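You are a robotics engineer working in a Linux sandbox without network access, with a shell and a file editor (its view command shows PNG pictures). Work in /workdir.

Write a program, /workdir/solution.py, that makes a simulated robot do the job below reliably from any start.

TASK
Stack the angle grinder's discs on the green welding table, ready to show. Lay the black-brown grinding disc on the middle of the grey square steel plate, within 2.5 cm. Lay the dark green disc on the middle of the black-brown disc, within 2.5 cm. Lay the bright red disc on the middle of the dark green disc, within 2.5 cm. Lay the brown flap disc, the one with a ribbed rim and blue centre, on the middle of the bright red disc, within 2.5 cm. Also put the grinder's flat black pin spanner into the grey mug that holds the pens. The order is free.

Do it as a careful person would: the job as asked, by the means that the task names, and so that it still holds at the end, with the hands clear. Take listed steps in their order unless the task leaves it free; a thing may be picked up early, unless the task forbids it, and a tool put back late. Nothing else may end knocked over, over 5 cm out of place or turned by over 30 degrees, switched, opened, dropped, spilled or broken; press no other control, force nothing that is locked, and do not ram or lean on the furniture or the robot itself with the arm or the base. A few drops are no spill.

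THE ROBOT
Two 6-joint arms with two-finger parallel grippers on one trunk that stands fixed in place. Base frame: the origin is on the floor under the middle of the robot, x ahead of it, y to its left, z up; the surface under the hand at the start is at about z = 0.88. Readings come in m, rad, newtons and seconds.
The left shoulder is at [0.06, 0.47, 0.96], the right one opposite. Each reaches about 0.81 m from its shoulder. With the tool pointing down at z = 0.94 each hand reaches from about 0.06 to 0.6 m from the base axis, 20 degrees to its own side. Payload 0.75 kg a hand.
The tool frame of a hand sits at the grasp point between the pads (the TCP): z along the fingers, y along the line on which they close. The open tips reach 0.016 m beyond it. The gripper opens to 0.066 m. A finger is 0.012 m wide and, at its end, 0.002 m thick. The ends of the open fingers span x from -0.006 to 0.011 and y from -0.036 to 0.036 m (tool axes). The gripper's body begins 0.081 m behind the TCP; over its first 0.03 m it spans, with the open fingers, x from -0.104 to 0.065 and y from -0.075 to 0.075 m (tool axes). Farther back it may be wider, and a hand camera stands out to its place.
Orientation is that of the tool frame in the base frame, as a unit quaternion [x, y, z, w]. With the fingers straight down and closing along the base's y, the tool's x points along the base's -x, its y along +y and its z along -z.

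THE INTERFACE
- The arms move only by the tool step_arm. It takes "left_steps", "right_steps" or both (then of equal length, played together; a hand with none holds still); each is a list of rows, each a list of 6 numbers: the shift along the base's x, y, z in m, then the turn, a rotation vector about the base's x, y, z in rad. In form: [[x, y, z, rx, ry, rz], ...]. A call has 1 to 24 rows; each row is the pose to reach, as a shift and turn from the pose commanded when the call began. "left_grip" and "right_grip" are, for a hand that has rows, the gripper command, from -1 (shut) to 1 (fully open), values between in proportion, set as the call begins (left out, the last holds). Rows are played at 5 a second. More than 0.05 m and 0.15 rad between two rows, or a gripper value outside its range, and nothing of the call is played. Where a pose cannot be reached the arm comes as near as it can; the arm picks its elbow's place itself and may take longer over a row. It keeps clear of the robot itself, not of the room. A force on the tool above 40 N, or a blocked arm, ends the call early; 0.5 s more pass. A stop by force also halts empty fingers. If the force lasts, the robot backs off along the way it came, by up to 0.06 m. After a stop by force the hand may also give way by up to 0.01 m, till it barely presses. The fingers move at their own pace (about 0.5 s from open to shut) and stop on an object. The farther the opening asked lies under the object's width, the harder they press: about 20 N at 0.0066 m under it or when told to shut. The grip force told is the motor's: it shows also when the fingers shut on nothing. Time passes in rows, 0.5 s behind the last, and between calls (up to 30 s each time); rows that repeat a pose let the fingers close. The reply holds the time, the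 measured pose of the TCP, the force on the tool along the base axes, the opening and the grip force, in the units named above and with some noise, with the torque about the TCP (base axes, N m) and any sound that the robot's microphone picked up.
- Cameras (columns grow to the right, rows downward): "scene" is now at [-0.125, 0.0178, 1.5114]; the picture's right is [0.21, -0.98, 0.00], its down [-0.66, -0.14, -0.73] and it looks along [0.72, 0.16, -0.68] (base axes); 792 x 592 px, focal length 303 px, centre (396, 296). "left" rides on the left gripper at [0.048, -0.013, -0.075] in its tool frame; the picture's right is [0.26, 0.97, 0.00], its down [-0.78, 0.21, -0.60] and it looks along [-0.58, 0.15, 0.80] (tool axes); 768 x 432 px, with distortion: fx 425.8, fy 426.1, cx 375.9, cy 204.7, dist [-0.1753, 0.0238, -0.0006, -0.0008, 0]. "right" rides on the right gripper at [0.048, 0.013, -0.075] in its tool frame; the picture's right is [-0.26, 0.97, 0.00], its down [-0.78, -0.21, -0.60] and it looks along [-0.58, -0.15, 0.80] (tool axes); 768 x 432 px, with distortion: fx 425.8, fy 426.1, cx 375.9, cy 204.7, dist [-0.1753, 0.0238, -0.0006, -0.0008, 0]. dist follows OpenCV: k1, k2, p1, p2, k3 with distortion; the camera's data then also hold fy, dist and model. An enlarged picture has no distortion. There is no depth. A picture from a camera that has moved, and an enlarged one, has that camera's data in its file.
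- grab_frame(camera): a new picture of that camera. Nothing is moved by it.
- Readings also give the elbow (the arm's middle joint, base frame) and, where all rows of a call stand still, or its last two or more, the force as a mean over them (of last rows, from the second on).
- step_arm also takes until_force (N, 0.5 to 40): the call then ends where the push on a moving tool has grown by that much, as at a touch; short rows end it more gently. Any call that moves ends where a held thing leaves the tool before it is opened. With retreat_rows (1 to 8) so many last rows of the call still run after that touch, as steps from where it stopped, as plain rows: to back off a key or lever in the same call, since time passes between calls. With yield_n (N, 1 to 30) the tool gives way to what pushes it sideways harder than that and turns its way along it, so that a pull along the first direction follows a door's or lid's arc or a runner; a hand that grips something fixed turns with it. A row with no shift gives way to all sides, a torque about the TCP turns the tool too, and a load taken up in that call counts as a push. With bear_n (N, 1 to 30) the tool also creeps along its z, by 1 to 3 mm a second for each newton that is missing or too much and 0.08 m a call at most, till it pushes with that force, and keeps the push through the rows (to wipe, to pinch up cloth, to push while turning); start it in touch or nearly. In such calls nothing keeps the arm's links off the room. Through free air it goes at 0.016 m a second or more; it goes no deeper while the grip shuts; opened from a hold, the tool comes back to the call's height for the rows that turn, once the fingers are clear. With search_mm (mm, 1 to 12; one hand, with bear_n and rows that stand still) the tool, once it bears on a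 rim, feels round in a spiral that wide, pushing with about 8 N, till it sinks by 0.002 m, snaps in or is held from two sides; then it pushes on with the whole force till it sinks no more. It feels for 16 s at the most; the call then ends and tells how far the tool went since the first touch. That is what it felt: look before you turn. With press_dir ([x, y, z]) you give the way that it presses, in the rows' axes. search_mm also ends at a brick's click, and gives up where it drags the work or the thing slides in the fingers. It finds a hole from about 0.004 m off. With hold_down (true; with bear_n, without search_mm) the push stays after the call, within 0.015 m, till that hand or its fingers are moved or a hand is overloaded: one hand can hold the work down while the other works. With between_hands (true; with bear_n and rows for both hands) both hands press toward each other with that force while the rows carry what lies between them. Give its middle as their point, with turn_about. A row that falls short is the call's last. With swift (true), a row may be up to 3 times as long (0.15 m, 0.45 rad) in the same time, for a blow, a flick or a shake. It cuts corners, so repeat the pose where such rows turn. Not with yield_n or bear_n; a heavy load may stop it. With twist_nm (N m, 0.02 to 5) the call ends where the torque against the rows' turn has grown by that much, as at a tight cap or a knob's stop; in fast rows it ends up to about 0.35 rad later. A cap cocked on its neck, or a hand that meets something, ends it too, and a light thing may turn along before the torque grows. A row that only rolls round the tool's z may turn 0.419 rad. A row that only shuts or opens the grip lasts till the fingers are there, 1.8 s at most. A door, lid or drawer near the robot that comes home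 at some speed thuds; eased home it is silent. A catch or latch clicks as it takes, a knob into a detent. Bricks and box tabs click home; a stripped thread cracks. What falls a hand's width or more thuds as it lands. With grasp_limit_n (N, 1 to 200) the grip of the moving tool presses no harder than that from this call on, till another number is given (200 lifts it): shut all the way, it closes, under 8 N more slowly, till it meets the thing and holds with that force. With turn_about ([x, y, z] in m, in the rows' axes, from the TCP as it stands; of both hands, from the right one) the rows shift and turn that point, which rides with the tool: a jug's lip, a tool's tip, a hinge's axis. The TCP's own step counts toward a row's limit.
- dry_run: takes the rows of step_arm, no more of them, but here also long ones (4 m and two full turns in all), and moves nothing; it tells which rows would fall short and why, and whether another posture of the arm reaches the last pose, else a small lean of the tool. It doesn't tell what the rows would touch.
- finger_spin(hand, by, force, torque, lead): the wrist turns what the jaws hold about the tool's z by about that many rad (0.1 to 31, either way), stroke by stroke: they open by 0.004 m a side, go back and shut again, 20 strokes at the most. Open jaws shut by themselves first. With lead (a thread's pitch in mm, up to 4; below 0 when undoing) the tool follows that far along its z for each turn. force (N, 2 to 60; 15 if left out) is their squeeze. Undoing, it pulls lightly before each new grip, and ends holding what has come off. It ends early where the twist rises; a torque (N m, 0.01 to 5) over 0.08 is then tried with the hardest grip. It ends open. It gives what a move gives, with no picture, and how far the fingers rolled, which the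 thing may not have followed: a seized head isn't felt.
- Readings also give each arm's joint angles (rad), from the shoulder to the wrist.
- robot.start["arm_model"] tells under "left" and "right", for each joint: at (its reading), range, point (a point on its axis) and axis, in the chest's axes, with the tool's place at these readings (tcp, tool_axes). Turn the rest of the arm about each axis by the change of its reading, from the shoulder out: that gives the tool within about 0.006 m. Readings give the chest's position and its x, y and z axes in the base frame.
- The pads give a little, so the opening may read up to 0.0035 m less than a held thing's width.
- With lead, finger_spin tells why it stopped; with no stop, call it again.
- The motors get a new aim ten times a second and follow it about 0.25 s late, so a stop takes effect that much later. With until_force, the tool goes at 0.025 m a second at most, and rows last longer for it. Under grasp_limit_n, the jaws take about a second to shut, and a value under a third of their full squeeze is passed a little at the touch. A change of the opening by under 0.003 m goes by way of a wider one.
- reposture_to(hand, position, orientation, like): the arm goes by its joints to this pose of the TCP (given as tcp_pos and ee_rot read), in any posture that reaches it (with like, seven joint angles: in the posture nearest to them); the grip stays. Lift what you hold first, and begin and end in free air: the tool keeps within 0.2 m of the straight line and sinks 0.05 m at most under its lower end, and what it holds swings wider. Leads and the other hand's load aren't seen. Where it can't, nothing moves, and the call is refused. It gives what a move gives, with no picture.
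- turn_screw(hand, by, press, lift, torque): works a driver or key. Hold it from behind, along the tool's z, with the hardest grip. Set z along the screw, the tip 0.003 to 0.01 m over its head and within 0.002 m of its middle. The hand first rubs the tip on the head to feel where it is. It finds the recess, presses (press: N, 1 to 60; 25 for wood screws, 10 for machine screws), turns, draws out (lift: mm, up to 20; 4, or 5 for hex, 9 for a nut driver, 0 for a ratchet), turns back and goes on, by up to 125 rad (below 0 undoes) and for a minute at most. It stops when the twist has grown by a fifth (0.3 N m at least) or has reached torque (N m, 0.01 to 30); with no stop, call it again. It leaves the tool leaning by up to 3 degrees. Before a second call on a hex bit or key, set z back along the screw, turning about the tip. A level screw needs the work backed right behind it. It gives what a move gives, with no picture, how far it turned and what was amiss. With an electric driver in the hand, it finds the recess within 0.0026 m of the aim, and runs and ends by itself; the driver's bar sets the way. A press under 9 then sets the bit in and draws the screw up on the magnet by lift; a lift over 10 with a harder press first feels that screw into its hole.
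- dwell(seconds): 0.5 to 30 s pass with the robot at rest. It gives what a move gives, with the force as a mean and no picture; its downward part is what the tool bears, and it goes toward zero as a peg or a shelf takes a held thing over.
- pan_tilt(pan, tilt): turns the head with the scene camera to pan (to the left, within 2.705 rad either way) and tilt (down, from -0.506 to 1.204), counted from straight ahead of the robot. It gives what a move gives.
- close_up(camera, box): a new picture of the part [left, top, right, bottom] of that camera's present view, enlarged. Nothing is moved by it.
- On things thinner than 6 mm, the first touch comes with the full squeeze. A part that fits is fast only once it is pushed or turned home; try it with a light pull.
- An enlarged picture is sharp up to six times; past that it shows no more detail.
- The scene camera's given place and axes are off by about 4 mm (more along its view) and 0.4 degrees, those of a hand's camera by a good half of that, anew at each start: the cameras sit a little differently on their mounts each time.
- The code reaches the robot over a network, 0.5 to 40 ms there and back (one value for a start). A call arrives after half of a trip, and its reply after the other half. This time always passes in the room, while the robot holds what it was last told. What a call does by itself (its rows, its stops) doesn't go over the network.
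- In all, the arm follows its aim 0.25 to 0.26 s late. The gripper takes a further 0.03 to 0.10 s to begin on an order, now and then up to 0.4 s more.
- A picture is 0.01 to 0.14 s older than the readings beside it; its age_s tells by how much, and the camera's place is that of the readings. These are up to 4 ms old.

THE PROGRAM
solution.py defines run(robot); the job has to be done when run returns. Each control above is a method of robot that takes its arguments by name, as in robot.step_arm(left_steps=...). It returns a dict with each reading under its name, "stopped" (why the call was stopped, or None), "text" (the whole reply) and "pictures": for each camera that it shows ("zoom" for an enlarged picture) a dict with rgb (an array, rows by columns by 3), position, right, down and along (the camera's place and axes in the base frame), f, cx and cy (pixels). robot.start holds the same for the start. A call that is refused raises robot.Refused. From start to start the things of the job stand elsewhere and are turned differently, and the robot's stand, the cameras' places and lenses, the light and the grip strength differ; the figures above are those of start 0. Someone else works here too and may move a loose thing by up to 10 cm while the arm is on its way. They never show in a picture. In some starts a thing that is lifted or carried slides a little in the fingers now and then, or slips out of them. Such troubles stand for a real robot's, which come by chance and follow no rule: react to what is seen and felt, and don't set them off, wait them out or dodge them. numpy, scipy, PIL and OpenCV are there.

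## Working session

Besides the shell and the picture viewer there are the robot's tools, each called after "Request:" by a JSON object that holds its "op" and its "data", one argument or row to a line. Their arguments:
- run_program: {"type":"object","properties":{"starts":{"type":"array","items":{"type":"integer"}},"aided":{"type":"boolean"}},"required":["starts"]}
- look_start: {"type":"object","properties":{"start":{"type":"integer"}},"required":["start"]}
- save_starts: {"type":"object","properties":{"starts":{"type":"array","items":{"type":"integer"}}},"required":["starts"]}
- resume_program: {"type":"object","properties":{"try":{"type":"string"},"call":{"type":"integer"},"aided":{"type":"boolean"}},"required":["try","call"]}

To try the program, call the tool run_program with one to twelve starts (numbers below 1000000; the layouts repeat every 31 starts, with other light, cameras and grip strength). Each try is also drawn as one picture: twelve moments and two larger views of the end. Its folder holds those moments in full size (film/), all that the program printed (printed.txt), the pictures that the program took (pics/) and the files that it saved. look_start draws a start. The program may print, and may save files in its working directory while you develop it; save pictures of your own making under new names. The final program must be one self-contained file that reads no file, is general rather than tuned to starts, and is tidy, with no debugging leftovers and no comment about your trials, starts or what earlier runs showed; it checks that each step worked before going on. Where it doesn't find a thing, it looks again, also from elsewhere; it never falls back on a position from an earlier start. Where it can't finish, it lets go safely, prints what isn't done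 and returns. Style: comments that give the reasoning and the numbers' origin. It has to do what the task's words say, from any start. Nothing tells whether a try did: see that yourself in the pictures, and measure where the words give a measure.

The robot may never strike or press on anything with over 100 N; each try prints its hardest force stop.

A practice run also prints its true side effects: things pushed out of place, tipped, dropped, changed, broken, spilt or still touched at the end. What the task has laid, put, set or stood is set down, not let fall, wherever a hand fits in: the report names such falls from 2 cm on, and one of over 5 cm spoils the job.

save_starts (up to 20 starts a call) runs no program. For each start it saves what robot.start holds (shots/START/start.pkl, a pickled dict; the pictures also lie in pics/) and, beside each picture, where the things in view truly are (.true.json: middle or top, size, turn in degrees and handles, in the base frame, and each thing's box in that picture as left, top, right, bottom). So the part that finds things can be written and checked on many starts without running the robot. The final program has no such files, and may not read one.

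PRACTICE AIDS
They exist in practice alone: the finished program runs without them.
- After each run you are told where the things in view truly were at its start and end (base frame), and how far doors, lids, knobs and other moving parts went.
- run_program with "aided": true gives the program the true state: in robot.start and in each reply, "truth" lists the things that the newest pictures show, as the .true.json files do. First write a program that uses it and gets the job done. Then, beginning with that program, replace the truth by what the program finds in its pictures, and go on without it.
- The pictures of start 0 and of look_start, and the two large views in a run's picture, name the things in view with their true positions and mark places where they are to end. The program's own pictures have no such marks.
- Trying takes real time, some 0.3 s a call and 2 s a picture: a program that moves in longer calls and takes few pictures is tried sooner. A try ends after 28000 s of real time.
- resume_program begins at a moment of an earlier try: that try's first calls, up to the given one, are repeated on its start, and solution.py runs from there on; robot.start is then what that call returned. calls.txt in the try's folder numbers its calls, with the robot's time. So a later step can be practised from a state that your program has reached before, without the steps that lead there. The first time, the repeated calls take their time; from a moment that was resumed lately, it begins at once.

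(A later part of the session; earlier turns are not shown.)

Request:
{"op": "run_program", "data": {
  "starts": [11,12,6,3,14,2]
}}

```text
start 11: the program ran to its end; ended at 229 s after 179 calls; force stops 1, the hardest at 40 N; side effects: dark disc was dropped, not set down; worn grinding disc was let fall 5 cm into its place; picture: runs/025_start11/film.png
truly, at the start (base frame, m): worn grinding disc middle [0.328, 0.249, 0.882], turned 88.0 degrees; square steel plate middle [0.43, -0.107, 0.883], turned -90.0 degrees; green grinding disc middle [0.32, -0.15, 0.882], turned -90.0 degrees; red grinding disc middle [0.42, -0.33, 0.883], turned -94.0 degrees; flap disc middle [0.394, 0.044, 0.885], turned -70.0 degrees; pin spanner middle [0.381, -0.23, 0.881], turned -90.0 degrees; pen mug middle [0.565, -0.343, 0.931], turned -90.0 degrees; blue paint pen middle [0.544, -0.305, 0.955], turned -85.0 degrees; green paint pen middle [0.557, -0.309, 0.95], turned -85.0 degrees; yellow paint pen middle [0.569, -0.342, 0.95], turned -85.0 degrees; grinder plug middle [0.584, 0.719, 0.911], turned 148.0 degrees
truly, at the end (base frame, m): worn grinding disc middle [0.437, -0.116, 0.888], turned 97.0 degrees; square steel plate middle [0.436, -0.112, 0.883], turned -91.0 degrees; green grinding disc middle [0.32, -0.15, 0.882], turned -90.0 degrees; red grinding disc middle [0.42, -0.33, 0.883], turned -94.0 degrees; flap disc middle [0.394, 0.044, 0.885], turned -70.0 degrees; pin spanner middle [0.381, -0.23, 0.881], turned -90.0 degrees; pen mug middle [0.565, -0.343, 0.931], turned -90.0 degrees; blue paint pen middle [0.544, -0.305, 0.955], turned -85.0 degrees; green paint pen middle [0.557, -0.309, 0.95], turned -85.0 degrees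; gun hose middle [0.631, -0.016, 0.928]; earth lead middle [0.606, 0.024, 0.892]; yellow paint pen middle [0.569, -0.342, 0.95], turned -85.0 degrees; earth clamp lever middle [0.686, -0.026, 0.896], turned to -0.0 degrees (shut 0.0, open 22.0); earth clamp middle [0.706, -0.03, 0.895], turned -111.0 degrees; welding gun middle [0.639, 0.065, 0.898], turned -114.0 degrees; wire speed dial middle [0.774, -0.072, 1.055], turned to 135.0 degrees (shut 0.0, open 270.0)
truly, parts that move: fan speed dial turns from 0 (shut) to 270 (open) degrees: 0 at the start, 0 to 0 on the way, 0 at the end; fan switch turns from 0 (shut) to 46 (open) degrees: -0 at the start, -0 to -0 on the way, -0 at the end; gun trigger slides from 0 (shut) to 5 (open) mm: -0 at the start, -0 to -0 on the way, -0 at the end; earth clamp lever turns from 0 (shut) to 22 (open) degrees: -0 at the start, -0 to -0 on the way, -0 at the end; wire speed dial turns from 0 (shut) to 270 (open) degrees: 135 at the start, 135 to 135 on the way, 135 at the end; volts dial turns from 0 (shut) to 270 (open) degrees: 0 at the start, 0 to 0 on the way, 0 at the end
Not done: the black-brown disc is not in its place in the stack.
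Not done: the dark green disc is not in its place in the stack.
Not done: the red disc is not in its place in the stack.
Not done: the flap disc is not in its place in the stack.
Not done: the pin spanner was not seen in the mug.

start 12: the program ran to its end; ended at 346 s after 230 calls; force stops 0; side effects: none; picture: runs/025_start12/film.png
truly, at the start (base frame, m): worn grinding disc middle [0.345, 0.315, 0.882], turned -90.0 degrees; square steel plate middle [0.479, 0.076, 0.883], turned 175.0 degrees; green grinding disc middle [0.352, 0.024, 0.882], turned 178.0 degrees; red grinding disc middle [0.434, -0.334, 0.883], turned -63.0 degrees; flap disc middle [0.342, 0.173, 0.885], turned -2.0 degrees; pin spanner middle [0.431, -0.08, 0.881], turned -90.0 degrees; pen mug middle [0.615, -0.193, 0.931], turned -90.0 degrees; blue paint pen middle [0.594, -0.155, 0.955], turned -85.0 degrees; green paint pen middle [0.607, -0.159, 0.95], turned -85.0 degrees; yellow paint pen middle [0.619, -0.192, 0.95], turned -85.0 degrees
truly, at the end (base frame, m): worn grinding disc middle [0.479, 0.074, 0.888], turned -120.0 degrees; square steel plate middle [0.479, 0.076, 0.883], turned 175.0 degrees; green grinding disc middle [0.476, 0.074, 0.893], turned 178.0 degrees; red grinding disc middle [0.473, 0.074, 0.899], turned -34.0 degrees; flap disc middle [0.472, 0.072, 0.907], turned 1.0 degrees; pin spanner middle [0.588, -0.186, 0.949], turned 110.0 degrees; pen mug middle [0.615, -0.193, 0.931], turned -90.0 degrees
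truly, parts that move: gun trigger slides from 0 (shut) to 5 (open) mm: -0 at the start, -0 to -0 on the way, -0 at the end; earth clamp lever turns from 0 (shut) to 22 (open) degrees: -0 at the start, -0 to -0 on the way, -0 at the end; wire speed dial turns from 0 (shut) to 270 (open) degrees: 135 at the start, 135 to 135 on the way, 135 at the end; volts dial turns from 0 (shut) to 270 (open) degrees: 0 at the start, 0 to 0 on the way, 0 at the end
Done: the four discs are stacked on the plate and the pin spanner stands in the mug.

start 6: the program ran to its end; ended at 353 s after 241 calls; force stops 0; side effects: none; picture: runs/025_start6/film.png
truly, at the start (base frame, m): worn grinding disc middle [0.353, 0.359, 0.882], turned -7.0 degrees; square steel plate middle [0.433, 0.046, 0.883], turned 95.0 degrees; green grinding disc middle [0.289, -0.001, 0.882], turned 157.0 degrees; red grinding disc middle [0.386, -0.41, 0.883], turned 60.0 degrees; flap disc middle [0.35, 0.222, 0.885], turned 1.0 degrees; pin spanner middle [0.381, -0.13, 0.881], turned -90.0 degrees; pen mug middle [0.565, -0.243, 0.931], turned -90.0 degrees; blue paint pen middle [0.544, -0.205, 0.955], turned -85.0 degrees; green paint pen middle [0.557, -0.209, 0.95], turned -85.0 degrees; yellow paint pen middle [0.569, -0.243, 0.95], turned -85.0 degrees; gun hose middle [0.631, 0.084, 0.928]; earth lead middle [0.607, 0.123, 0.892]
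truly, at the end (base frame, m): worn grinding disc middle [0.429, 0.047, 0.888], turned -52.0 degrees; square steel plate middle [0.433, 0.046, 0.883], turned 95.0 degrees; green grinding disc middle [0.427, 0.046, 0.893], turned 156.0 degrees; red grinding disc middle [0.423, 0.049, 0.899], turned 120.0 degrees; flap disc middle [0.423, 0.048, 0.907], turned 7.0 degrees; pin spanner middle [0.538, -0.238, 0.949], turned 118.0 degrees; pen mug middle [0.565, -0.243, 0.931], turned -90.0 degrees; yellow paint pen middle [0.569, -0.243, 0.95], turned -85.0 degrees
truly, parts that move: gun trigger slides from 0 (shut) to 5 (open) mm: -0 at the start, -0 to -0 on the way, -0 at the end; earth clamp lever turns from 0 (shut) to 22 (open) degrees: -0 at the start, -0 to -0 on the way, -0 at the end; wire speed dial turns from 0 (shut) to 270 (open) degrees: 135 at the start, 135 to 135 on the way, 135 at the end; volts dial turns from 0 (shut) to 270 (open) degrees: 0 at the start, 0 to 0 on the way, 0 at the end
Done: the four discs are stacked on the plate and the pin spanner stands in the mug.

start 3: the program ran to its end; ended at 337 s after 252 calls; force stops 0; side effects: none; picture: runs/025_start3/film.png
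truly, at the start (base frame, m): worn grinding disc middle [0.281, 0.335, 0.882], turned 11.0 degrees; square steel plate middle [0.441, -0.067, 0.883], turned 86.0 degrees; green grinding disc middle [0.284, -0.082, 0.882], turned 73.0 degrees; red grinding disc middle [0.417, -0.381, 0.883], turned 155.0 degrees; flap disc middle [0.363, 0.095, 0.885], turned -131.0 degrees; pin spanner middle [0.381, -0.18, 0.881], turned -90.0 degrees; pen mug middle [0.565, -0.293, 0.931], turned -90.0 degrees; blue paint pen middle [0.544, -0.255, 0.955], turned -85.0 degrees; green paint pen middle [0.557, -0.259, 0.95], turned -85.0 degrees; yellow paint pen middle [0.569, -0.292, 0.95], turned -85.0 degrees
truly, at the end (base frame, m): worn grinding disc middle [0.443, -0.062, 0.888], turned -49.0 degrees; square steel plate middle [0.441, -0.067, 0.883], turned 85.0 degrees; green grinding disc middle [0.441, -0.066, 0.893], turned 42.0 degrees; red grinding disc middle [0.442, -0.067, 0.899], turned 169.0 degrees; flap disc middle [0.441, -0.064, 0.907], turned -125.0 degrees; pin spanner middle [0.54, -0.29, 0.949], turned 134.0 degrees; pen mug middle [0.565, -0.293, 0.931], turned -90.0 degrees; yellow paint pen middle [0.569, -0.292, 0.95], turned -85.0 degrees; blue paint pen middle [0.544, -0.255, 0.955], turned -85.0 degrees; green paint pen middle [0.557, -0.259, 0.95], turned -85.0 degrees; fan speed dial middle [0.453, 0.812, 0.842], turned to 0.0 degrees (shut 0.0, open 270.0); grinder plug middle [0.584, 0.769, 0.911], turned 148.0 degrees
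truly, parts that move: fan speed dial turns from 0 (shut) to 270 (open) degrees: 0 at the start, 0 to 0 on the way, 0 at the end; gun trigger slides from 0 (shut) to 5 (open) mm: -0 at the start, -0 to -0 on the way, -0 at the end; earth clamp lever turns from 0 (shut) to 22 (open) degrees: -0 at the start, -0 to -0 on the way, -0 at the end; wire speed dial turns from 0 (shut) to 270 (open) degrees: 135 at the start, 135 to 135 on the way, 135 at the end; volts dial turns from 0 (shut) to 270 (open) degrees: 0 at the start, 0 to 0 on the way, 0 at the end
Done: the four discs are stacked on the plate and the pin spanner stands in the mug.

start 14: the program ran to its end; ended at 429 s after 296 calls; force stops 0; side effects: none; picture: runs/025_start14/film.png
truly, at the start (base frame, m): worn grinding disc middle [0.358, 0.325, 0.882], turned -45.0 degrees; square steel plate middle [0.48, -0.007, 0.883], turned -90.0 degrees; green grinding disc middle [0.327, -0.038, 0.882], turned -5.0 degrees; red grinding disc middle [0.461, -0.343, 0.883], turned -6.0 degrees; flap disc middle [0.417, 0.149, 0.885], turned -4.0 degrees; pin spanner middle [0.431, -0.13, 0.881], turned -90.0 degrees; pen mug middle [0.615, -0.243, 0.931], turned -90.0 degrees; blue paint pen middle [0.594, -0.205, 0.955], turned -85.0 degrees; green paint pen middle [0.607, -0.209, 0.95], turned -85.0 degrees; yellow paint pen middle [0.619, -0.242, 0.95], turned -85.0 degrees
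truly, at the end (base frame, m): worn grinding disc middle [0.48, -0.008, 0.888], turned -61.0 degrees; square steel plate middle [0.48, -0.007, 0.883], turned -90.0 degrees; green grinding disc middle [0.482, -0.008, 0.893], turned -37.0 degrees; red grinding disc middle [0.483, -0.011, 0.899], turned 9.0 degrees; flap disc middle [0.483, -0.014, 0.907], turned 23.0 degrees; pin spanner middle [0.59, -0.238, 0.948], turned 119.0 degrees; pen mug middle [0.615, -0.243, 0.931], turned -90.0 degrees
truly, parts that move: gun trigger slides from 0 (shut) to 5 (open) mm: -0 at the start, -0 to -0 on the way, -0 at the end; earth clamp lever turns from 0 (shut) to 22 (open) degrees: -0 at the start, -0 to -0 on the way, -0 at the end; wire speed dial turns from 0 (shut) to 270 (open) degrees: 135 at the start, 135 to 135 on the way, 135 at the end; volts dial turns from 0 (shut) to 270 (open) degrees: 0 at the start, 0 to 0 on the way, 0 at the end
Done: the four discs are stacked on the plate and the pin spanner stands in the mug.

start 2: the program ran to its end; ended at 335 s after 225 calls; force stops 0; side effects: none; picture: runs/025_start2/film.png
truly, at the start (base frame, m): worn grinding disc middle [0.363, 0.399, 0.882], turned -122.0 degrees; square steel plate middle [0.42, 0.003, 0.883], turned 71.0 degrees; green grinding disc middle [0.278, -0.042, 0.882], turned -101.0 degrees; red grinding disc middle [0.356, -0.348, 0.883], turned 110.0 degrees; flap disc middle [0.385, 0.179, 0.885], turned 47.0 degrees; pin spanner middle [0.381, -0.13, 0.881], turned -90.0 degrees; pen mug middle [0.565, -0.243, 0.931], turned -90.0 degrees; blue paint pen middle [0.544, -0.205, 0.955], turned -85.0 degrees; green paint pen middle [0.557, -0.209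, 0.95], turned -85.0 degrees; yellow paint pen middle [0.569, -0.242, 0.95], turned -85.0 degrees; gun hose middle [0.631, 0.084, 0.928]; earth lead middle [0.606, 0.124, 0.892]
truly, at the end (base frame, m): worn grinding disc middle [0.417, 0.003, 0.888], turned -180.0 degrees; square steel plate middle [0.42, 0.003, 0.883], turned 71.0 degrees; green grinding disc middle [0.415, 0.004, 0.893], turned -86.0 degrees; red grinding disc middle [0.417, 0.005, 0.899], turned 156.0 degrees; flap disc middle [0.418, 0.005, 0.907], turned 48.0 degrees; pin spanner middle [0.537, -0.234, 0.949], turned 105.0 degrees; pen mug middle [0.565, -0.243, 0.931], turned -90.0 degrees; yellow paint pen middle [0.569, -0.242, 0.95], turned -85.0 degrees
truly, parts that move: gun trigger slides from 0 (shut) to 5 (open) mm: -0 at the start, -0 to -0 on the way, -0 at the end; earth clamp lever turns from 0 (shut) to 22 (open) degrees: -0 at the start, -0 to -0 on the way, -0 at the end; wire speed dial turns from 0 (shut) to 270 (open) degrees: 135 at the start, 135 to 135 on the way, 135 at the end; volts dial turns from 0 (shut) to 270 (open) degrees: 0 at the start, 0 to 0 on the way, 0 at the end
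Done: the four discs are stacked on the plate and the pin spanner stands in the mug.
```

```bash
cd /workdir; grep -v -E "mount" runs/025_start11/dbg.txt | sed -n 10,50p | cut -c1-230; for s in 12 6 3 14 2; do echo == $s; grep -E "TROUBLE|heels|push| flap [0-9]" runs/025_start$s/dbg.txt | cut -c1-130; done
```

```text
[22]   places stee(430,-104,6) blac(326,251,5) dark(320,-147,5) red (422,-328,6) flap(393,46,11) pin (381,-227,3) pen (567,-322,97)
[22] STEP black-brown disc 1
[22]  carry black-brown disc left cost 9.3 [ 0.4299 -0.1047  0.891 ] leans 0.28 0.58 reach 0.574
[24]   see left black-brown disc (0.63, 1.0) [ 0.3  0.3 -0.5] [ 0.6 -0.2]
[27]   see left black-brown disc (0.69, 0.91) [ 0.6 -0.1  0.4] [ 0.2 -0.2]
[29]    lower 1.0 1.1 [ 1.1 -1.1  7.6]
[30]    lower -1.0 -0.2 [-1.2 -1.  10.8]
[31]    lower -3.0 -0.2 [ 2.4 -2.1 17.7]
[32]    lower -5.0 -0.2 [-0.3  0.1 22.3]
[33]   touch black-brown disc lean 0.28 -0.2
[34]   hold black-brown disc 0.0479 [-6.3  5.9  2. ]
[35]   hold black-brown disc 0.0479 [ -0.3   0.5 -12.9]
[38]   hold black-brown disc 0.0479 [ 16.5 -25.   -0.2]
[39]    lower 1.0 4.6 [ 0.  -0.3  6.1]
[40]    lower -1.0 4.1 [ 4.5 -7.7  8.8]
[47] survey 0.224 {'black': 0.65, 'dark ': 0.78, 'red d': 0.77, 'flap ': 0.98, 'pin s': 0.96, 'pen m': 0.55, 'steel': 0.3}
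[48]    resting black-brown disc (array([ 0.4278, -0.1039,  0.8923]), array([-0.06  ,  0.0418,  0.    ]))
[48]   places stee(367,637,6) blac(435,-104,5) dark(320,-147,5) red (422,-328,6) flap(393,46,11) pin (381,-227,3) pen (567,-322,97)
[48] STEP black-brown disc 2
[48]  carry black-brown disc right cost 6.2 [0.3   0.14  0.885] leans 0.28 0.48 reach 0.565
[50]   see right black-brown disc (0.79, 0.92) [-5.2  0.8  7.2] [1.1 0.2]
[54]   see right black-brown disc (0.65, 0.78) [-0.8  0.7 -0.7] [ 1.2 -0.2]
[56]    lower 1.0 0.4 [3.  2.9 5.3]
[57]    lower -1.0 0.2 [-8.7 -9.9  2.8]
[58]   touch black-brown disc lean 0.28 0.2
[59]   hold black-brown disc 0.0473 [-10.   -9.8   0.3]
[60]   hold black-brown disc 0.0473 [ -0.4   0.1 -11.4]
[63]   hold black-brown disc 0.0473 [ 4.  12.2 -4.3]
[64]    lower 1.0 4.1 [3.6 6.3 6.3]
[65]    lower -1.0 3.3 [ 8.4 18.1 12.1]
[72] survey 0.224 {'steel': 1.0, 'dark ': 0.78, 'red d': 0.76, 'flap ': 0.98, 'pin s': 0.96, 'pen m': 0.55, 'black': 0.78}
[73]    resting black-brown disc (array([0.2988, 0.1384, 0.8851]), array([-0.1493,  0.1291,  0.    ]))
[73]   places stee(433,-106,6) blac(299,139,5) dark(320,-147,5) red (422,-328,6) flap(393,46,11) pin (381,-227,3) pen (567,-322,97)
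[73] STEP black-brown disc 3
[73]  carry black-brown disc left cost 9.9 [ 0.4328 -0.107   0.891 ] leans 0.28 0.58 reach 0.577
[75]   see left black-brown disc (0.45, 1.0) [ 0.1 -0.3  0.4] [ 0.4 -0.1]
[78]   see left black-brown disc (0.57, 0.93) [ 0.2 -0.6  0.3] [ 0.1 -0.1]
[80]    lower 1.0 1.3 [ 1.4 -2.2  7.4]
[81]    lower -1.0 0.2 [ 0.8  0.5 11. ]
[82]    lower -3.0 0.2 [ 2.7 -2.3 16.3]
[83]   touch black-brown disc lean 0.28 0.2
== 12
[132]  flap 1.6 [ 0.3366  0.1786  0.891  -1.9199  0.49    0.73  ] 1.8 [ 0.4679  0.0803  0.913  -1.8326  0.73    0.73  ]
[153]    heels 0.63 [4.8 4.6] 0.56 [7.2 6.3]
[160]    heels 0.6 [5.  5.1] 0.57 [7.6 7.4]
[163]    heels 0.66 [5.2 5.4] 0.56 [7.4 7.5]
[166]    heels 0.64 [5.4 5.3] 0.56 [7.4 6.9]
[169]    heels 0.62 [5.6 5.5] 0.62 [8.1 7.4]
[172]    heels 0.63 [5.3 5. ] 0.61 [8.  7.6]
[175]    heels 0.59 [6.4 5.9] 0.54 [8.1 7.5]
[178]    heels 0.5 [6.2 5.2] 0.57 [8.5 7. ]
[179] TROUBLE the flap disc has slipped from the hands
== 6
[126]  push left cost 0.9 0.066 [0.3   0.1   0.891] [ 0.3576  0.2747  0.8971 -1.8892 -0.1425  0.047   0.    ]
[141]  flap 0.6 [ 0.3024  0.1043  0.891  -1.7453  0.61    0.61  ] 0.8 [ 0.4152  0.0544  0.913  -1.6581  0.61    0.61  ]
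[161]    heels 0.54 [6.2 6.2] 0.6 [5.8 5.5]
[168]    heels 0.54 [7.  6.8] 0.59 [6.1 5.7]
[171]    heels 0.54 [6.8 6.7] 0.6 [6.1 5.8]
[174]    heels 0.57 [6.9 7. ] 0.6 [6.3 5.7]
[177]    heels 0.57 [6.8 6.7] 0.63 [6.9 6.2]
[180]    heels 0.55 [7.8 7.6] 0.64 [6.4 5.9]
[183]    heels 0.49 [6.7 6.5] 0.63 [6.3 5.8]
[186]    heels 0.53 [7.5 7.3] 0.63 [6.5 6.3]
[189]    heels 0.52 [7.5 6.8] 0.63 [6.5 6.4]
== 3
[42] TROUBLE a move was stopped: stopped in row 2 (left hand): the held thing left the tool; the commanded pose is now the measure
[103]  flap 0.7 [ 0.3652  0.0996  0.891  -1.5708  0.61    0.61  ] 1.1 [ 0.4436 -0.0612  0.913  -1.3963  0.73    0.49  ]
[128]    heels 0.64 [6.9 6.1] 0.64 [6.3 5.6]
[140]    heels 0.6 [7.1 6.3] 0.6 [5.9 5.8]
[152]    heels 0.61 [7.2 6.4] 0.66 [6.6 6. ]
[164]    heels 0.61 [7.1 6.1] 0.63 [6.7 6.2]
[171]    heels 0.61 [7.8 6.6] 0.62 [6.5 6.2]
[174]    heels 0.58 [7.9 6.6] 0.63 [6.2 5.9]
[177]    heels 0.61 [8.7 7.3] 0.61 [6.2 5.9]
[180]    heels 0.57 [8.2 7. ] 0.62 [6.3 6. ]
[183]    heels 0.52 [8.9 7.3] 0.64 [6.2 6. ]
[186]    heels 0.52 [9.5 7.6] 0.6 [6.1 5.9]
[189]    heels 0.5 [9.8 8.2] 0.67 [6.1 5.9]
[192]    heels 0.55 [9.7 8.3] 0.64 [5.9 5.6]
[195]    heels 0.53 [9.7 8.3] 0.65 [6.  5.8]
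== 14
[99]  flap 2.6 [ 0.4177  0.1498  0.891  -2.0944  0.49    0.73  ] 1.9 [ 0.4819 -0.0105  0.913  -1.5708  0.73    0.73  ]
[123]    heels 0.66 [5.1 4.8] 0.29 [9.7 8.2]
[135]    heels 0.66 [5.5 5.4] 0.18 [8.7 6.1]
[147]    heels 0.64 [5.4 4.9] 0.61 [11.7 11. ]
[164] TROUBLE the fingers do not get down beside the flap disc
[175]  flap 2.8 [ 0.4215  0.1494  0.891  -2.0944  0.49    0.73  ] 1.9 [ 0.4819 -0.0105  0.913  -1.5708  0.73    0.73  ]
[197]    heels 0.66 [4.8 4.5] 0.54 [6.7 6.5]
[209]    heels 0.66 [5.8 5.8] 0.55 [6.9 6.6]
[216]    heels 0.67 [5.7 5.6] 0.55 [6.9 7.2]
[219]    heels 0.66 [5.8 5.7] 0.54 [7.2 7.5]
[222]    heels 0.6 [5.7 5.6] 0.63 [8.5 8. ]
[225]    heels 0.63 [6.6 5.7] 0.56 [8.1 7.3]
[228]    heels 0.6 [7.4 6.2] 0.63 [9.  8.6]
[229] TROUBLE the flap disc has slipped from the hands
[237]  push left cost 0.1 0.066 [ 0.4826 -0.0118  0.913 ] [ 0.4435  0.0761  0.9202 -1.1526 -0.5026 -0.2234  0.    ]
== 2
[98]  push left cost 0.8 0.066 [0.3   0.14  0.891] [ 0.4348  0.2014  0.8971  0.4272  0.0622 -0.1365  0.    ]
[113]  flap 0.6 [ 0.2973  0.1375  0.891  -1.5708  0.61    0.61  ] 0.7 [ 0.4196  0.0048  0.913  -1.5708  0.61    0.61  ]
[134]    heels 0.58 [6.8 6.1] 0.61 [6.1 6. ]
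[141]    heels 0.59 [7.5 6.6] 0.63 [6.3 6.5]
[144]    heels 0.58 [7.1 6.4] 0.66 [6.1 6.2]
[147]    heels 0.56 [7.  6.7] 0.65 [6.3 6.1]
[150]    heels 0.56 [6.9 6.4] 0.61 [6.2 6.1]
[153]    heels 0.54 [7.1 6.5] 0.65 [6.3 6.1]
[156]    heels 0.55 [7.5 6.5] 0.67 [6.3 6.1]
[159]    heels 0.56 [7.1 6.5] 0.67 [6.7 6.3]
[162]    heels 0.57 [6.9 6.7] 0.64 [6.7 6.2]
[165]    heels 0.54 [6.8 6.5] 0.64 [6.4 6.1]
```

View /workdir/runs/025_start11/film.png

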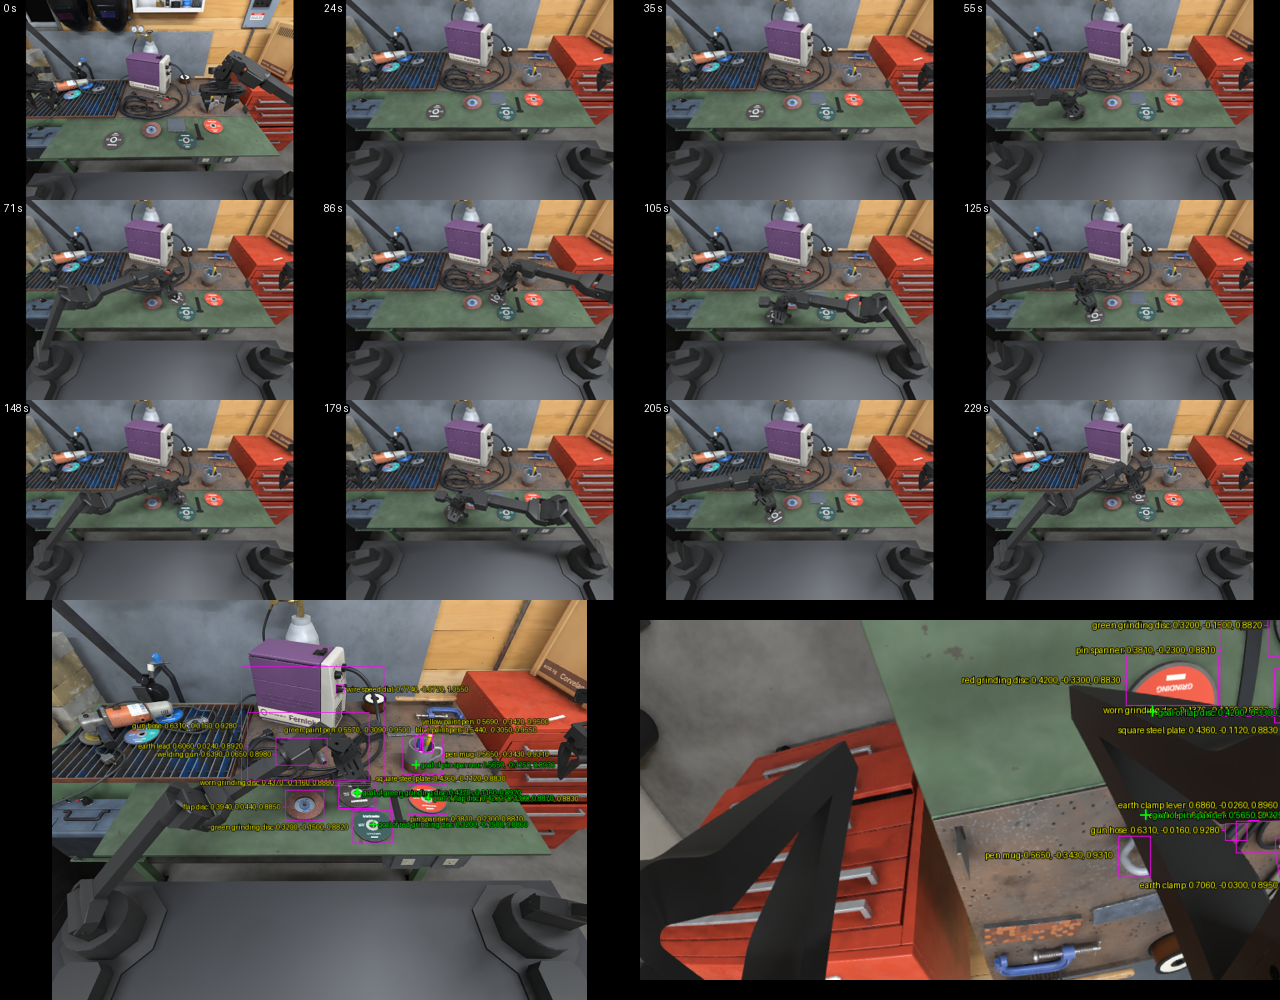

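```bash
cd /workdir && awk '/STEP black-brown disc 7/,0' runs/025_start11/dbg.txt | cut -c1-420 | uniq -c | head -24; echo; grep -A12 "^\[33\]" runs/025_start3/dbg.txt | cut -c1-200; for s in 12 14; do grep -B14 "slipped" runs/025_start$s/dbg.txt | cut -c1-140; done; sed -n '/^\[99\]  flap/,/^\[164\] TR/p' runs/025_start14/dbg.txt | cut -c1-140
```

```text
[33]   touch black-brown disc lean 0.28 -0.6
[34]   hold black-brown disc 0.0487 [-0.3  1.   2.6]
[35]   hold black-brown disc 0.0487 [  2.4  -0.6 -12.2]
[38]   hold black-brown disc 0.0487 [ 3.7 -3.6 -7.3]
[39]    lower 1.0 5.8 [ 3.5 -2.9  5.1]
[40]    lower -1.0 4.2 [-7.5  8.4  1.7]
[41]    lower -3.0 3.7 [ 11.6 -17.4  10.3]
[42] TROUBLE a move was stopped: stopped in row 2 (left hand): the held thing left the tool; the commanded pose is now the measured one
[48] survey 0.228 {'black': 0.58, 'dark ': 0.79, 'red d': 0.73, 'pin s': 0.98, 'pen m': 0.56, 'flap ': 1.0}
[49]    under steel plate (25.2,) None
[49]   places stee*(443,-59,6) blac(445,-55,11) dark(288,-75,5) red (422,-371,6) flap(365,100,11) pin (387,-172,3) pen (567,-265,97)
[49] STEP dark green disc 1
[49]  carry dark green disc right cost 0.9 [ 0.4455 -0.056   0.896 ] leans 0.28 0.28 reach 0.522
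[160]    heels 0.6 [5.  5.1] 0.57 [7.6 7.4]
[161]    sq [ 0.337  0.179  0.925 -1.92 ] depth 6.8 seat 1.1 [ 0.4  1.  -0.4] [1.5 2.8 3.1] 0.391:14 0.534:12
[163]    heels 0.66 [5.2 5.4] 0.56 [7.4 7.5]
[164]    sq [ 0.363  0.16   0.925 -1.902] depth 7.1 seat 0.9 [-0.7 -0.6  2.1] [-0.3  1.2  1.1] 0.415:13 0.526:20
[166]    heels 0.64 [5.4 5.3] 0.56 [7.4 6.9]
[167]    sq [ 0.389  0.14   0.925 -1.885] depth 6.9 seat 0.8 [ 1.  -1.2  0.8] [ 1.4  0.4 -1.2] 0.441:16 0.523:13
[169]    heels 0.62 [5.6 5.5] 0.62 [8.1 7.4]
[170]    sq [ 0.415  0.12   0.925 -1.868] depth 6.8 seat 0.9 [-0.6 -1.3  1.2] [-0.6  0.5 -1.8] 0.465:16 0.521:9
[172]    heels 0.63 [5.3 5. ] 0.61 [8.  7.6]
[173]    sq [ 0.442  0.1    0.925 -1.85 ] depth 6.9 seat 1.0 [ 1.  -0.6 -0.7] [1.1 1.5 4.7] 0.490:17 0.525:24
[175]    heels 0.59 [6.4 5.9] 0.54 [8.1 7.5]
[176]    sq [ 0.468  0.08   0.925 -1.833] depth 6.9 seat 0.9 [ 0.5 -0.8 -0.8] [1.  1.  1.5] 0.514:20 0.529:26
[178]    heels 0.5 [6.2 5.2] 0.57 [8.5 7. ]
[179]    sq [ 0.468  0.08   0.921 -1.833] depth 6.9 seat 5.7 [-4.6 -8.   1.5] [1.7 2.  1.9] 0.514:7 0.526:9
[179] TROUBLE the flap disc has slipped from the hands
[211]    sq [ 0.421  0.149  0.899 -1.972] depth 4.1 seat 1.0 [-0.2  0.2 -2.6] [ 1.2  1.8 -6.9] 0.474:9 0.537:9
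[212]    sq [ 0.421  0.149  0.903 -1.972] depth 4.1 seat 1.1 [-2.  -0.6 -3. ] [ 0.3  1.  -4.8] 0.475:10 0.537:10
[213]    sq [ 0.421  0.149  0.903 -1.972] depth 6.2 seat 1.3 [-1.4  0.6 -3.3] [ 1.   2.3 -0.9] 0.475:10 0.539:23
[214]    sq [ 0.421  0.149  0.914 -1.972] depth 6.2 seat 1.3 [-0.8  1.2 -2.4] [ 1.8  2.8 -1.5] 0.479:12 0.544:10
[216]    heels 0.67 [5.7 5.6] 0.55 [6.9 7.2]
[217]    sq [ 0.421  0.149  0.925 -1.972] depth 6.1 seat 1.3 [-0.2  0.4  0.2] [2.  2.3 0.5] 0.483:11 0.545:11
[219]    heels 0.66 [5.8 5.7] 0.54 [7.2 7.5]
[220]    sq [ 0.433  0.117  0.925 -1.892] depth 7.2 seat 1.3 [ 1.2 -0.6  3.1] [ 3.5  1.4 -1.1] 0.493:20 0.531:20
[222]    heels 0.6 [5.7 5.6] 0.63 [8.5 8. ]
[223]    sq [ 0.446  0.085  0.925 -1.812] depth 7.3 seat 1.1 [ 0.4 -2.6  1.5] [ 1.6 -0.6  2.2] 0.500:23 0.518:21
[225]    heels 0.63 [6.6 5.7] 0.56 [8.1 7.3]
[226]    sq [ 0.458  0.053  0.925 -1.731] depth 7.1 seat 1.2 [-0.5 -1.2 -1.2] [0.7 1.1 0.9] 0.507:23 0.513:20
[228]    heels 0.6 [7.4 6.2] 0.63 [9.  8.6]
[229]    sq [ 0.47   0.021  0.925 -1.651] depth 7.2 seat 6.8 [ -5.  -10.    3.2] [-5.   3.6  1.2] 0.517:21 0.511:6
[229] TROUBLE the flap disc has slipped from the hands
[99]  flap 2.6 [ 0.4177  0.1498  0.891  -2.0944  0.49    0.73  ] 1.9 [ 0.4819 -0.0105  0.913  -1.5708  0.73    0.73  ]
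[101]    mount left [ 4.  -1.2 -6.2] 65
[101]   see left flap disc (0.77, 0.71) [0.4 0.5 1.6] [-0.8  0.7]
[104]    lower 1.0 1.9 [ 2.  -1.5  6.1]
[105]    lower -1.0 -0.4 [ 4.6 -0.3  8.7]
[106]    lower -3.0 -0.5 [ 7.8  0.5 12.5]
[107]    lower -5.0 -0.5 [10.1 -1.2 16.3]
[108]   touch flap left lean 0.49 -0.5
[110]   see right flap disc (0.67, 0.69) [-1.   0.1  0.4] [0.1 0.4]
[114]    lower 1.0 3.6 [ -6.4 -10.1   1.5]
[115]    lower -1.0 2.9 [ -9.  -16.9   1. ]
[116]   touch flap right lean 0.73 2.9
[117]    sq [ 0.418  0.15   0.893 -2.094] depth -1.0 seat -0.4 [ 0.9 -0.1  0.4] [-0.6 -0.2  3. ] 0.487:12 0.527:21
[118]    sq [ 0.418  0.15   0.893 -2.094] depth -1.0 seat 0.1 [ 0.9 -0.1  0.4] [0.3 0.6 1.5] 0.487:5 0.528:6
[119]    sq [ 0.418  0.15   0.893 -2.094] depth -1.0 seat 0.0 [ 0.9 -0.1  0.4] [-0.   0.5  0.5] 0.487:4 0.527:4
[120]    sq [ 0.418  0.15   0.893 -2.094] depth 4.5 seat 2.0 [ 1.2 -0.   0.1] [3.7 3.1 1.1] 0.487:6 0.531:25
[121]    sq [ 0.418  0.15   0.893 -2.094] depth 5.0 seat 2.2 [1.2 0.  0.2] [4.1 3.5 1.5] 0.487:5 0.532:15
[123]    heels 0.66 [5.1 4.8] 0.29 [9.7 8.2]
[124]    sq [ 0.418  0.15   0.897 -2.094] depth 5.0 seat 3.9 [-0.3 -1.9 -1.9] [4.5 4.2 0.6] 0.489:10 0.534:9
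[125]    sq [ 0.418  0.15   0.901 -2.094] depth 5.0 seat 3.5 [-2.1 -3.9 -1.6] [ 2.3  1.6 -5. ] 0.488:10 0.531:16
[126]    sq [ 0.418  0.15   0.905 -2.094] depth 5.0 seat 4.9 [-2.4 -4.3 -1.9] [ 2.8  3.9 -1.3] 0.490:8 0.535:8
[127]    sq [ 0.418  0.15   0.905 -2.094] depth 7.4 seat 6.9 [-3.  -6.1  0.3] [3.1 6.5 2.4] 0.490:16 0.537:22
[128]    sq [ 0.418  0.15   0.905 -2.094] depth -7.0 seat -7.5 [4.  6.  0.5] [-4.2 -6.6 -6.3] 0.490:11 0.522:25
[129]    sq [ 0.418  0.15   0.905 -1.972] depth -7.0 seat -7.2 [ 2.7  6.9 -3.6] [-3.2 -6.3 -0.5] 0.471:20 0.524:19
[130]    sq [ 0.418  0.15   0.893 -1.972] depth -7.0 seat -7.8 [4.  6.8 0.2] [-2.7 -7.3 -1.9] 0.469:8 0.521:7
[131]    sq [ 0.418  0.15   0.893 -1.972] depth -1.0 seat -0.3 [ 1.2 -0.2  0.5] [ 1.3 -1.  -0.7] 0.469:4 0.529:22
[132]    sq [ 0.418  0.15   0.893 -1.972] depth 4.5 seat 1.7 [1.3 0.1 0.1] [4.  2.7 0.9] 0.469:9 0.534:27
[133]    sq [ 0.418  0.15   0.893 -1.972] depth 4.7 seat 3.4 [ 0.5 -1.3  0.6] [4.9 4.3 3.9] 0.469:5 0.536:22
[135]    heels 0.66 [5.5 5.4] 0.18 [8.7 6.1]
[136]    sq [ 0.418  0.15   0.897 -1.972] depth 4.7 seat 3.6 [-0.  -1.4 -3. ] [4.8 4.4 0.1] 0.470:9 0.536:16
[137]    sq [ 0.418  0.15   0.901 -1.972] depth 4.7 seat 3.7 [-2.5 -4.9 -2.3] [ 1.8  1.3 -3.9] 0.471:10 0.533:23
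[138]    sq [ 0.418  0.15   0.905 -1.972] depth 4.7 seat 4.7 [-3.5 -4.4 -1.2] [ 1.7  3.6 -0.7] 0.472:9 0.537:9
[139]    sq [ 0.418  0.15   0.905 -1.972] depth 7.0 seat 5.9 [-4.3 -5.9 -0.5] [2.2 4.1 0.1] 0.472:7 0.537:15
[140]    sq [ 0.418  0.15   0.905 -1.972] depth -7.0 seat -7.0 [ 3.   6.8 -0.9] [-3.4 -5.8 -6.1] 0.472:6 0.525:25
[141]    sq [ 0.418  0.15   0.905 -2.164] depth -7.0 seat -8.0 [ 4.9  5.9 -0.7] [-4.  -7.4 -8.9] 0.502:20 0.523:16
[142]    sq [ 0.418  0.15   0.893 -2.164] depth -7.0 seat -7.6 [6.3 5.6 0.3] [-3.8 -5.9 -0.6] 0.499:9 0.521:6
[143]    sq [ 0.418  0.15   0.893 -2.164] depth -1.0 seat -3.4 [5.4 3.9 0.1] [-0.6 -0.2 -1.1] 0.498:22 0.527:22
[144]    sq [ 0.418  0.15   0.893 -2.164] depth 4.5 seat 1.1 [1.6 0.9 0.1] [3.1 2.5 0.4] 0.497:21 0.531:27
[145]    sq [ 0.418  0.15   0.893 -2.164] depth 4.1 seat 1.3 [0.6 0.3 0.3] [2.8 1.9 0.7] 0.496:6 0.531:20
[147]    heels 0.64 [5.4 4.9] 0.61 [11.7 11. ]
[148]    sq [ 0.418  0.15   0.897 -2.164] depth 4.1 seat 3.0 [-1.4 -1.3 -3. ] [ 3.5  2.6 -0.4] 0.496:8 0.532:4
[149]    sq [ 0.418  0.15   0.901 -2.164] depth 4.1 seat 3.3 [-2.1 -2.2 -3.1] [ 3.3  2.  -4.2] 0.498:10 0.533:8
[150]    sq [ 0.418  0.15   0.905 -2.164] depth 4.1 seat 3.9 [-3.  -3.2 -1.8] [ 2.7  2.4 -4.7] 0.500:9 0.535:9
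[151]    sq [ 0.418  0.15   0.905 -2.164] depth 6.5 seat 5.5 [-3.6 -5.3 -0.1] [ 2.2  4.  -1.5] 0.500:10 0.536:17
[152]    sq [ 0.418  0.15   0.905 -2.164] depth -7.0 seat -7.2 [ 5.3  4.9 -0.4] [-3.1 -6.9 -7.5] 0.504:18 0.523:25
[153]    sq [ 0.418  0.15   0.905 -2.042] depth -7.0 seat -7.6 [ 4.4  4.8 -3.7] [-4.  -8.  -8.6] 0.486:22 0.522:8
[154]    sq [ 0.418  0.15   0.893 -2.042] depth -7.0 seat -7.1 [4.5 5.5 0.3] [-2.2 -7.1 -0.8] 0.480:7 0.520:5
[155]    sq [ 0.418  0.15   0.893 -2.042] depth -1.0 seat -1.5 [2.7 0.7 0.3] [ 1.2 -2.  -2.2] 0.480:5 0.527:21
[156]    sq [ 0.418  0.15   0.893 -2.042] depth -1.0 seat -0.6 [ 2.2 -0.3  0.3] [ 1.  -1.  -1.3] 0.480:1 0.527:4
[157]    sq [ 0.418  0.15   0.893 -2.042] depth 4.5 seat 2.8 [ 1.5 -0.5 -0.1] [4.6 4.2 2.5] 0.480:5 0.534:28
[158]    sq [ 0.418  0.15   0.893 -2.042] depth -1.0 seat -0.1 [0.6 0.  0.5] [ 1.8 -0.8 -2.9] 0.480:6 0.527:22
[159]    sq [ 0.418  0.15   0.893 -2.042] depth -1.0 seat -0.5 [ 1.4 -0.   0.6] [ 1.6 -1.3 -3.1] 0.480:5 0.528:11
[160]    sq [ 0.418  0.15   0.893 -2.042] depth -1.0 seat -0.9 [ 1.8 -0.1  0.5] [ 0.6 -1.4 -2.2] 0.480:8 0.528:6
[161]    sq [ 0.418  0.15   0.893 -2.042] depth -1.0 seat -0.8 [ 1.7 -0.   0.4] [ 1.6 -1.8 -1.2] 0.480:8 0.528:8
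[162]    sq [ 0.418  0.15   0.893 -2.042] depth 4.5 seat 3.2 [ 0.8 -2.9  0. ] [3.3 3.  4.3] 0.480:4 0.532:24
[163]    sq [ 0.418  0.15   0.893 -2.042] depth -1.0 seat -0.7 [0.9 1.6 0.7] [ 1.7 -0.3  1.3] 0.480:7 0.527:23
[164]    sq [ 0.418  0.15   0.893 -2.042] depth -1.0 seat -0.7 [1.3 1.4 1. ] [ 1.9 -0.5  0.9] 0.480:9 0.527:8
[164] TROUBLE the fingers do not get down beside the flap disc
```

```bash
cd /workdir && grep -l between_hands dev/*; grep -n between_hands dev/* | cut -c1-260; cat dev/exp_flap4.py; tail -32 runs/025_start11/dbg.txt | cut -c1-330 | uniq -c; grep -n -B14 -m1 "TROUBLE" runs/025_start11/dbg.txt | cut -c1-430
```

```text
REPLAY=('015_start0',39)
def run(robot):
    job=Job(robot); job.park(); job.table.survey(THINGS)
    for arm in job.arms: job.calibrate(arm); job.park()
    L,R=job.arms; T=job.table; home=T.places[FLAP].p.copy(); off=home-robot.truth['flap disc']['centre']
    def tr():
        t=robot.truth['flap disc']; return t['centre'],t['yaw'],t['tilt'],t['foot_top_z']
    def shots():
        T.close_up(T.places[FLAP].p-UP*.01,np.array([.065,.075]),.03)
        for a in (L,R): robot.grab_frame(camera=a.side)
    first=np.r_[T.places[FLAP].p,-np.pi/2,.61,.61]
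    found = {arm: job.reach_rim(arm, first[3] + np.pi * i, first[4 + i]) for i, arm in enumerate(job.arms)}
    first[:3] = np.mean(list(found.values()), axis=0)
    hold = Squeeze(job, {arm: centre - first[:3]+UP*.002 for arm, centre in found.items()}, first)
    hold.close()
    offs={a:o-UP*.001 for a,o in hold.offsets.items()}
    def where():
        T.close_up(T.places[FLAP].p,np.array([.065,.075]),.03)
    for rel,l1,l2,press in CONF:
        Squeeze.PRESS=press*1e-3
        c=np.r_[(robot.truth['flap disc']['centre']+off)[:2],first[2]]
        st=np.r_[c,np.radians(-90+(robot.truth['flap disc']['yaw']-83-rel+7.5)%15-7.5),l1,l2]
        hold.depth=-.007; hold.step(hold.stance,2); hold.step(st+[0,0,.004,0,0,0],7); hold.step(st,2)
        hold=Squeeze(job,offs,st); hold.close(); y=robot.truth['flap disc']['yaw']
        sep=np.linalg.norm(L.tool(HEEL)-R.tool(HEEL))
        p,m=hold.step(st+[0,0,.013,0,0,0],5); where()
        print(rel,l1,l2,press,'rel %.0f'%((y-np.degrees(st[3])-90-83+7.5)%15-7.5),'sep %.1f press %.1f'%(sep*1e3,p*1e3),tr()[2:])
        if tr()[3][0]>.8805: hold.step(np.r_[first[:2],st[2:]],4)
CONF=[(0,a,b,3.5) for a,b in ((.61,.61),(.73,.73),(.85,.85),(1.,1.),(1.15,1.15),(.4,.85),(.25,1.),(.1,1.15),(.61,.61))]+[(7.5,a,a,3) for a in (.61,.73,.85,1.)]
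     32 [143] TROUBLE row 1 steps farther than a row can; nothing moved
84-[123]    resting black-brown disc (array([0.2988, 0.1393, 0.8851]), array([-0.1634,  0.0653,  0.    ]))
85-[123]   places stee(436,-108,6) blac(299,140,5) dark(320,-147,5) red (422,-328,6) flap(393,46,11) pin (381,-227,3) pen (567,-322,97)
86-[123] STEP black-brown disc 5
87-[123]  carry black-brown disc left cost 10.3 [ 0.4357 -0.1088  0.891 ] leans 0.28 0.58 reach 0.580
88-[125]   see left black-brown disc (0.44, 1.0) [-0.  -0.7  0.3] [ 0.3 -0.1]
89-[128]   see left black-brown disc (0.63, 0.89) [-0.   0.4  0.3] [ 0.3 -0. ]
90-[130]    lower 1.0 1.4 [ 1.4 -2.1  6.7]
91-[131]    lower -1.0 0.1 [ 0.4  0.5 11.3]
92-[132]    lower -3.0 -0.0 [ 1.  -2.4 17.7]
93-[133]    lower -5.0 -0.0 [ 1.  -2.1 19.3]
94-[134]   touch black-brown disc lean 0.28 -0.0
95-[135]   hold black-brown disc 0.0473 [-2.1  2.5  4.9]
96-[136]   hold black-brown disc 0.0473 [ -0.8   0.2 -11.9]
97-[138]   hold black-brown disc 0.0473 [-10.7  14.9  -2. ]
98:[139] TROUBLE a move was stopped: stopped in row 4 (left hand): the force on the tool passed its limit at 40 N (the readings are from after the stop); the commanded pose is now the measured one
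```

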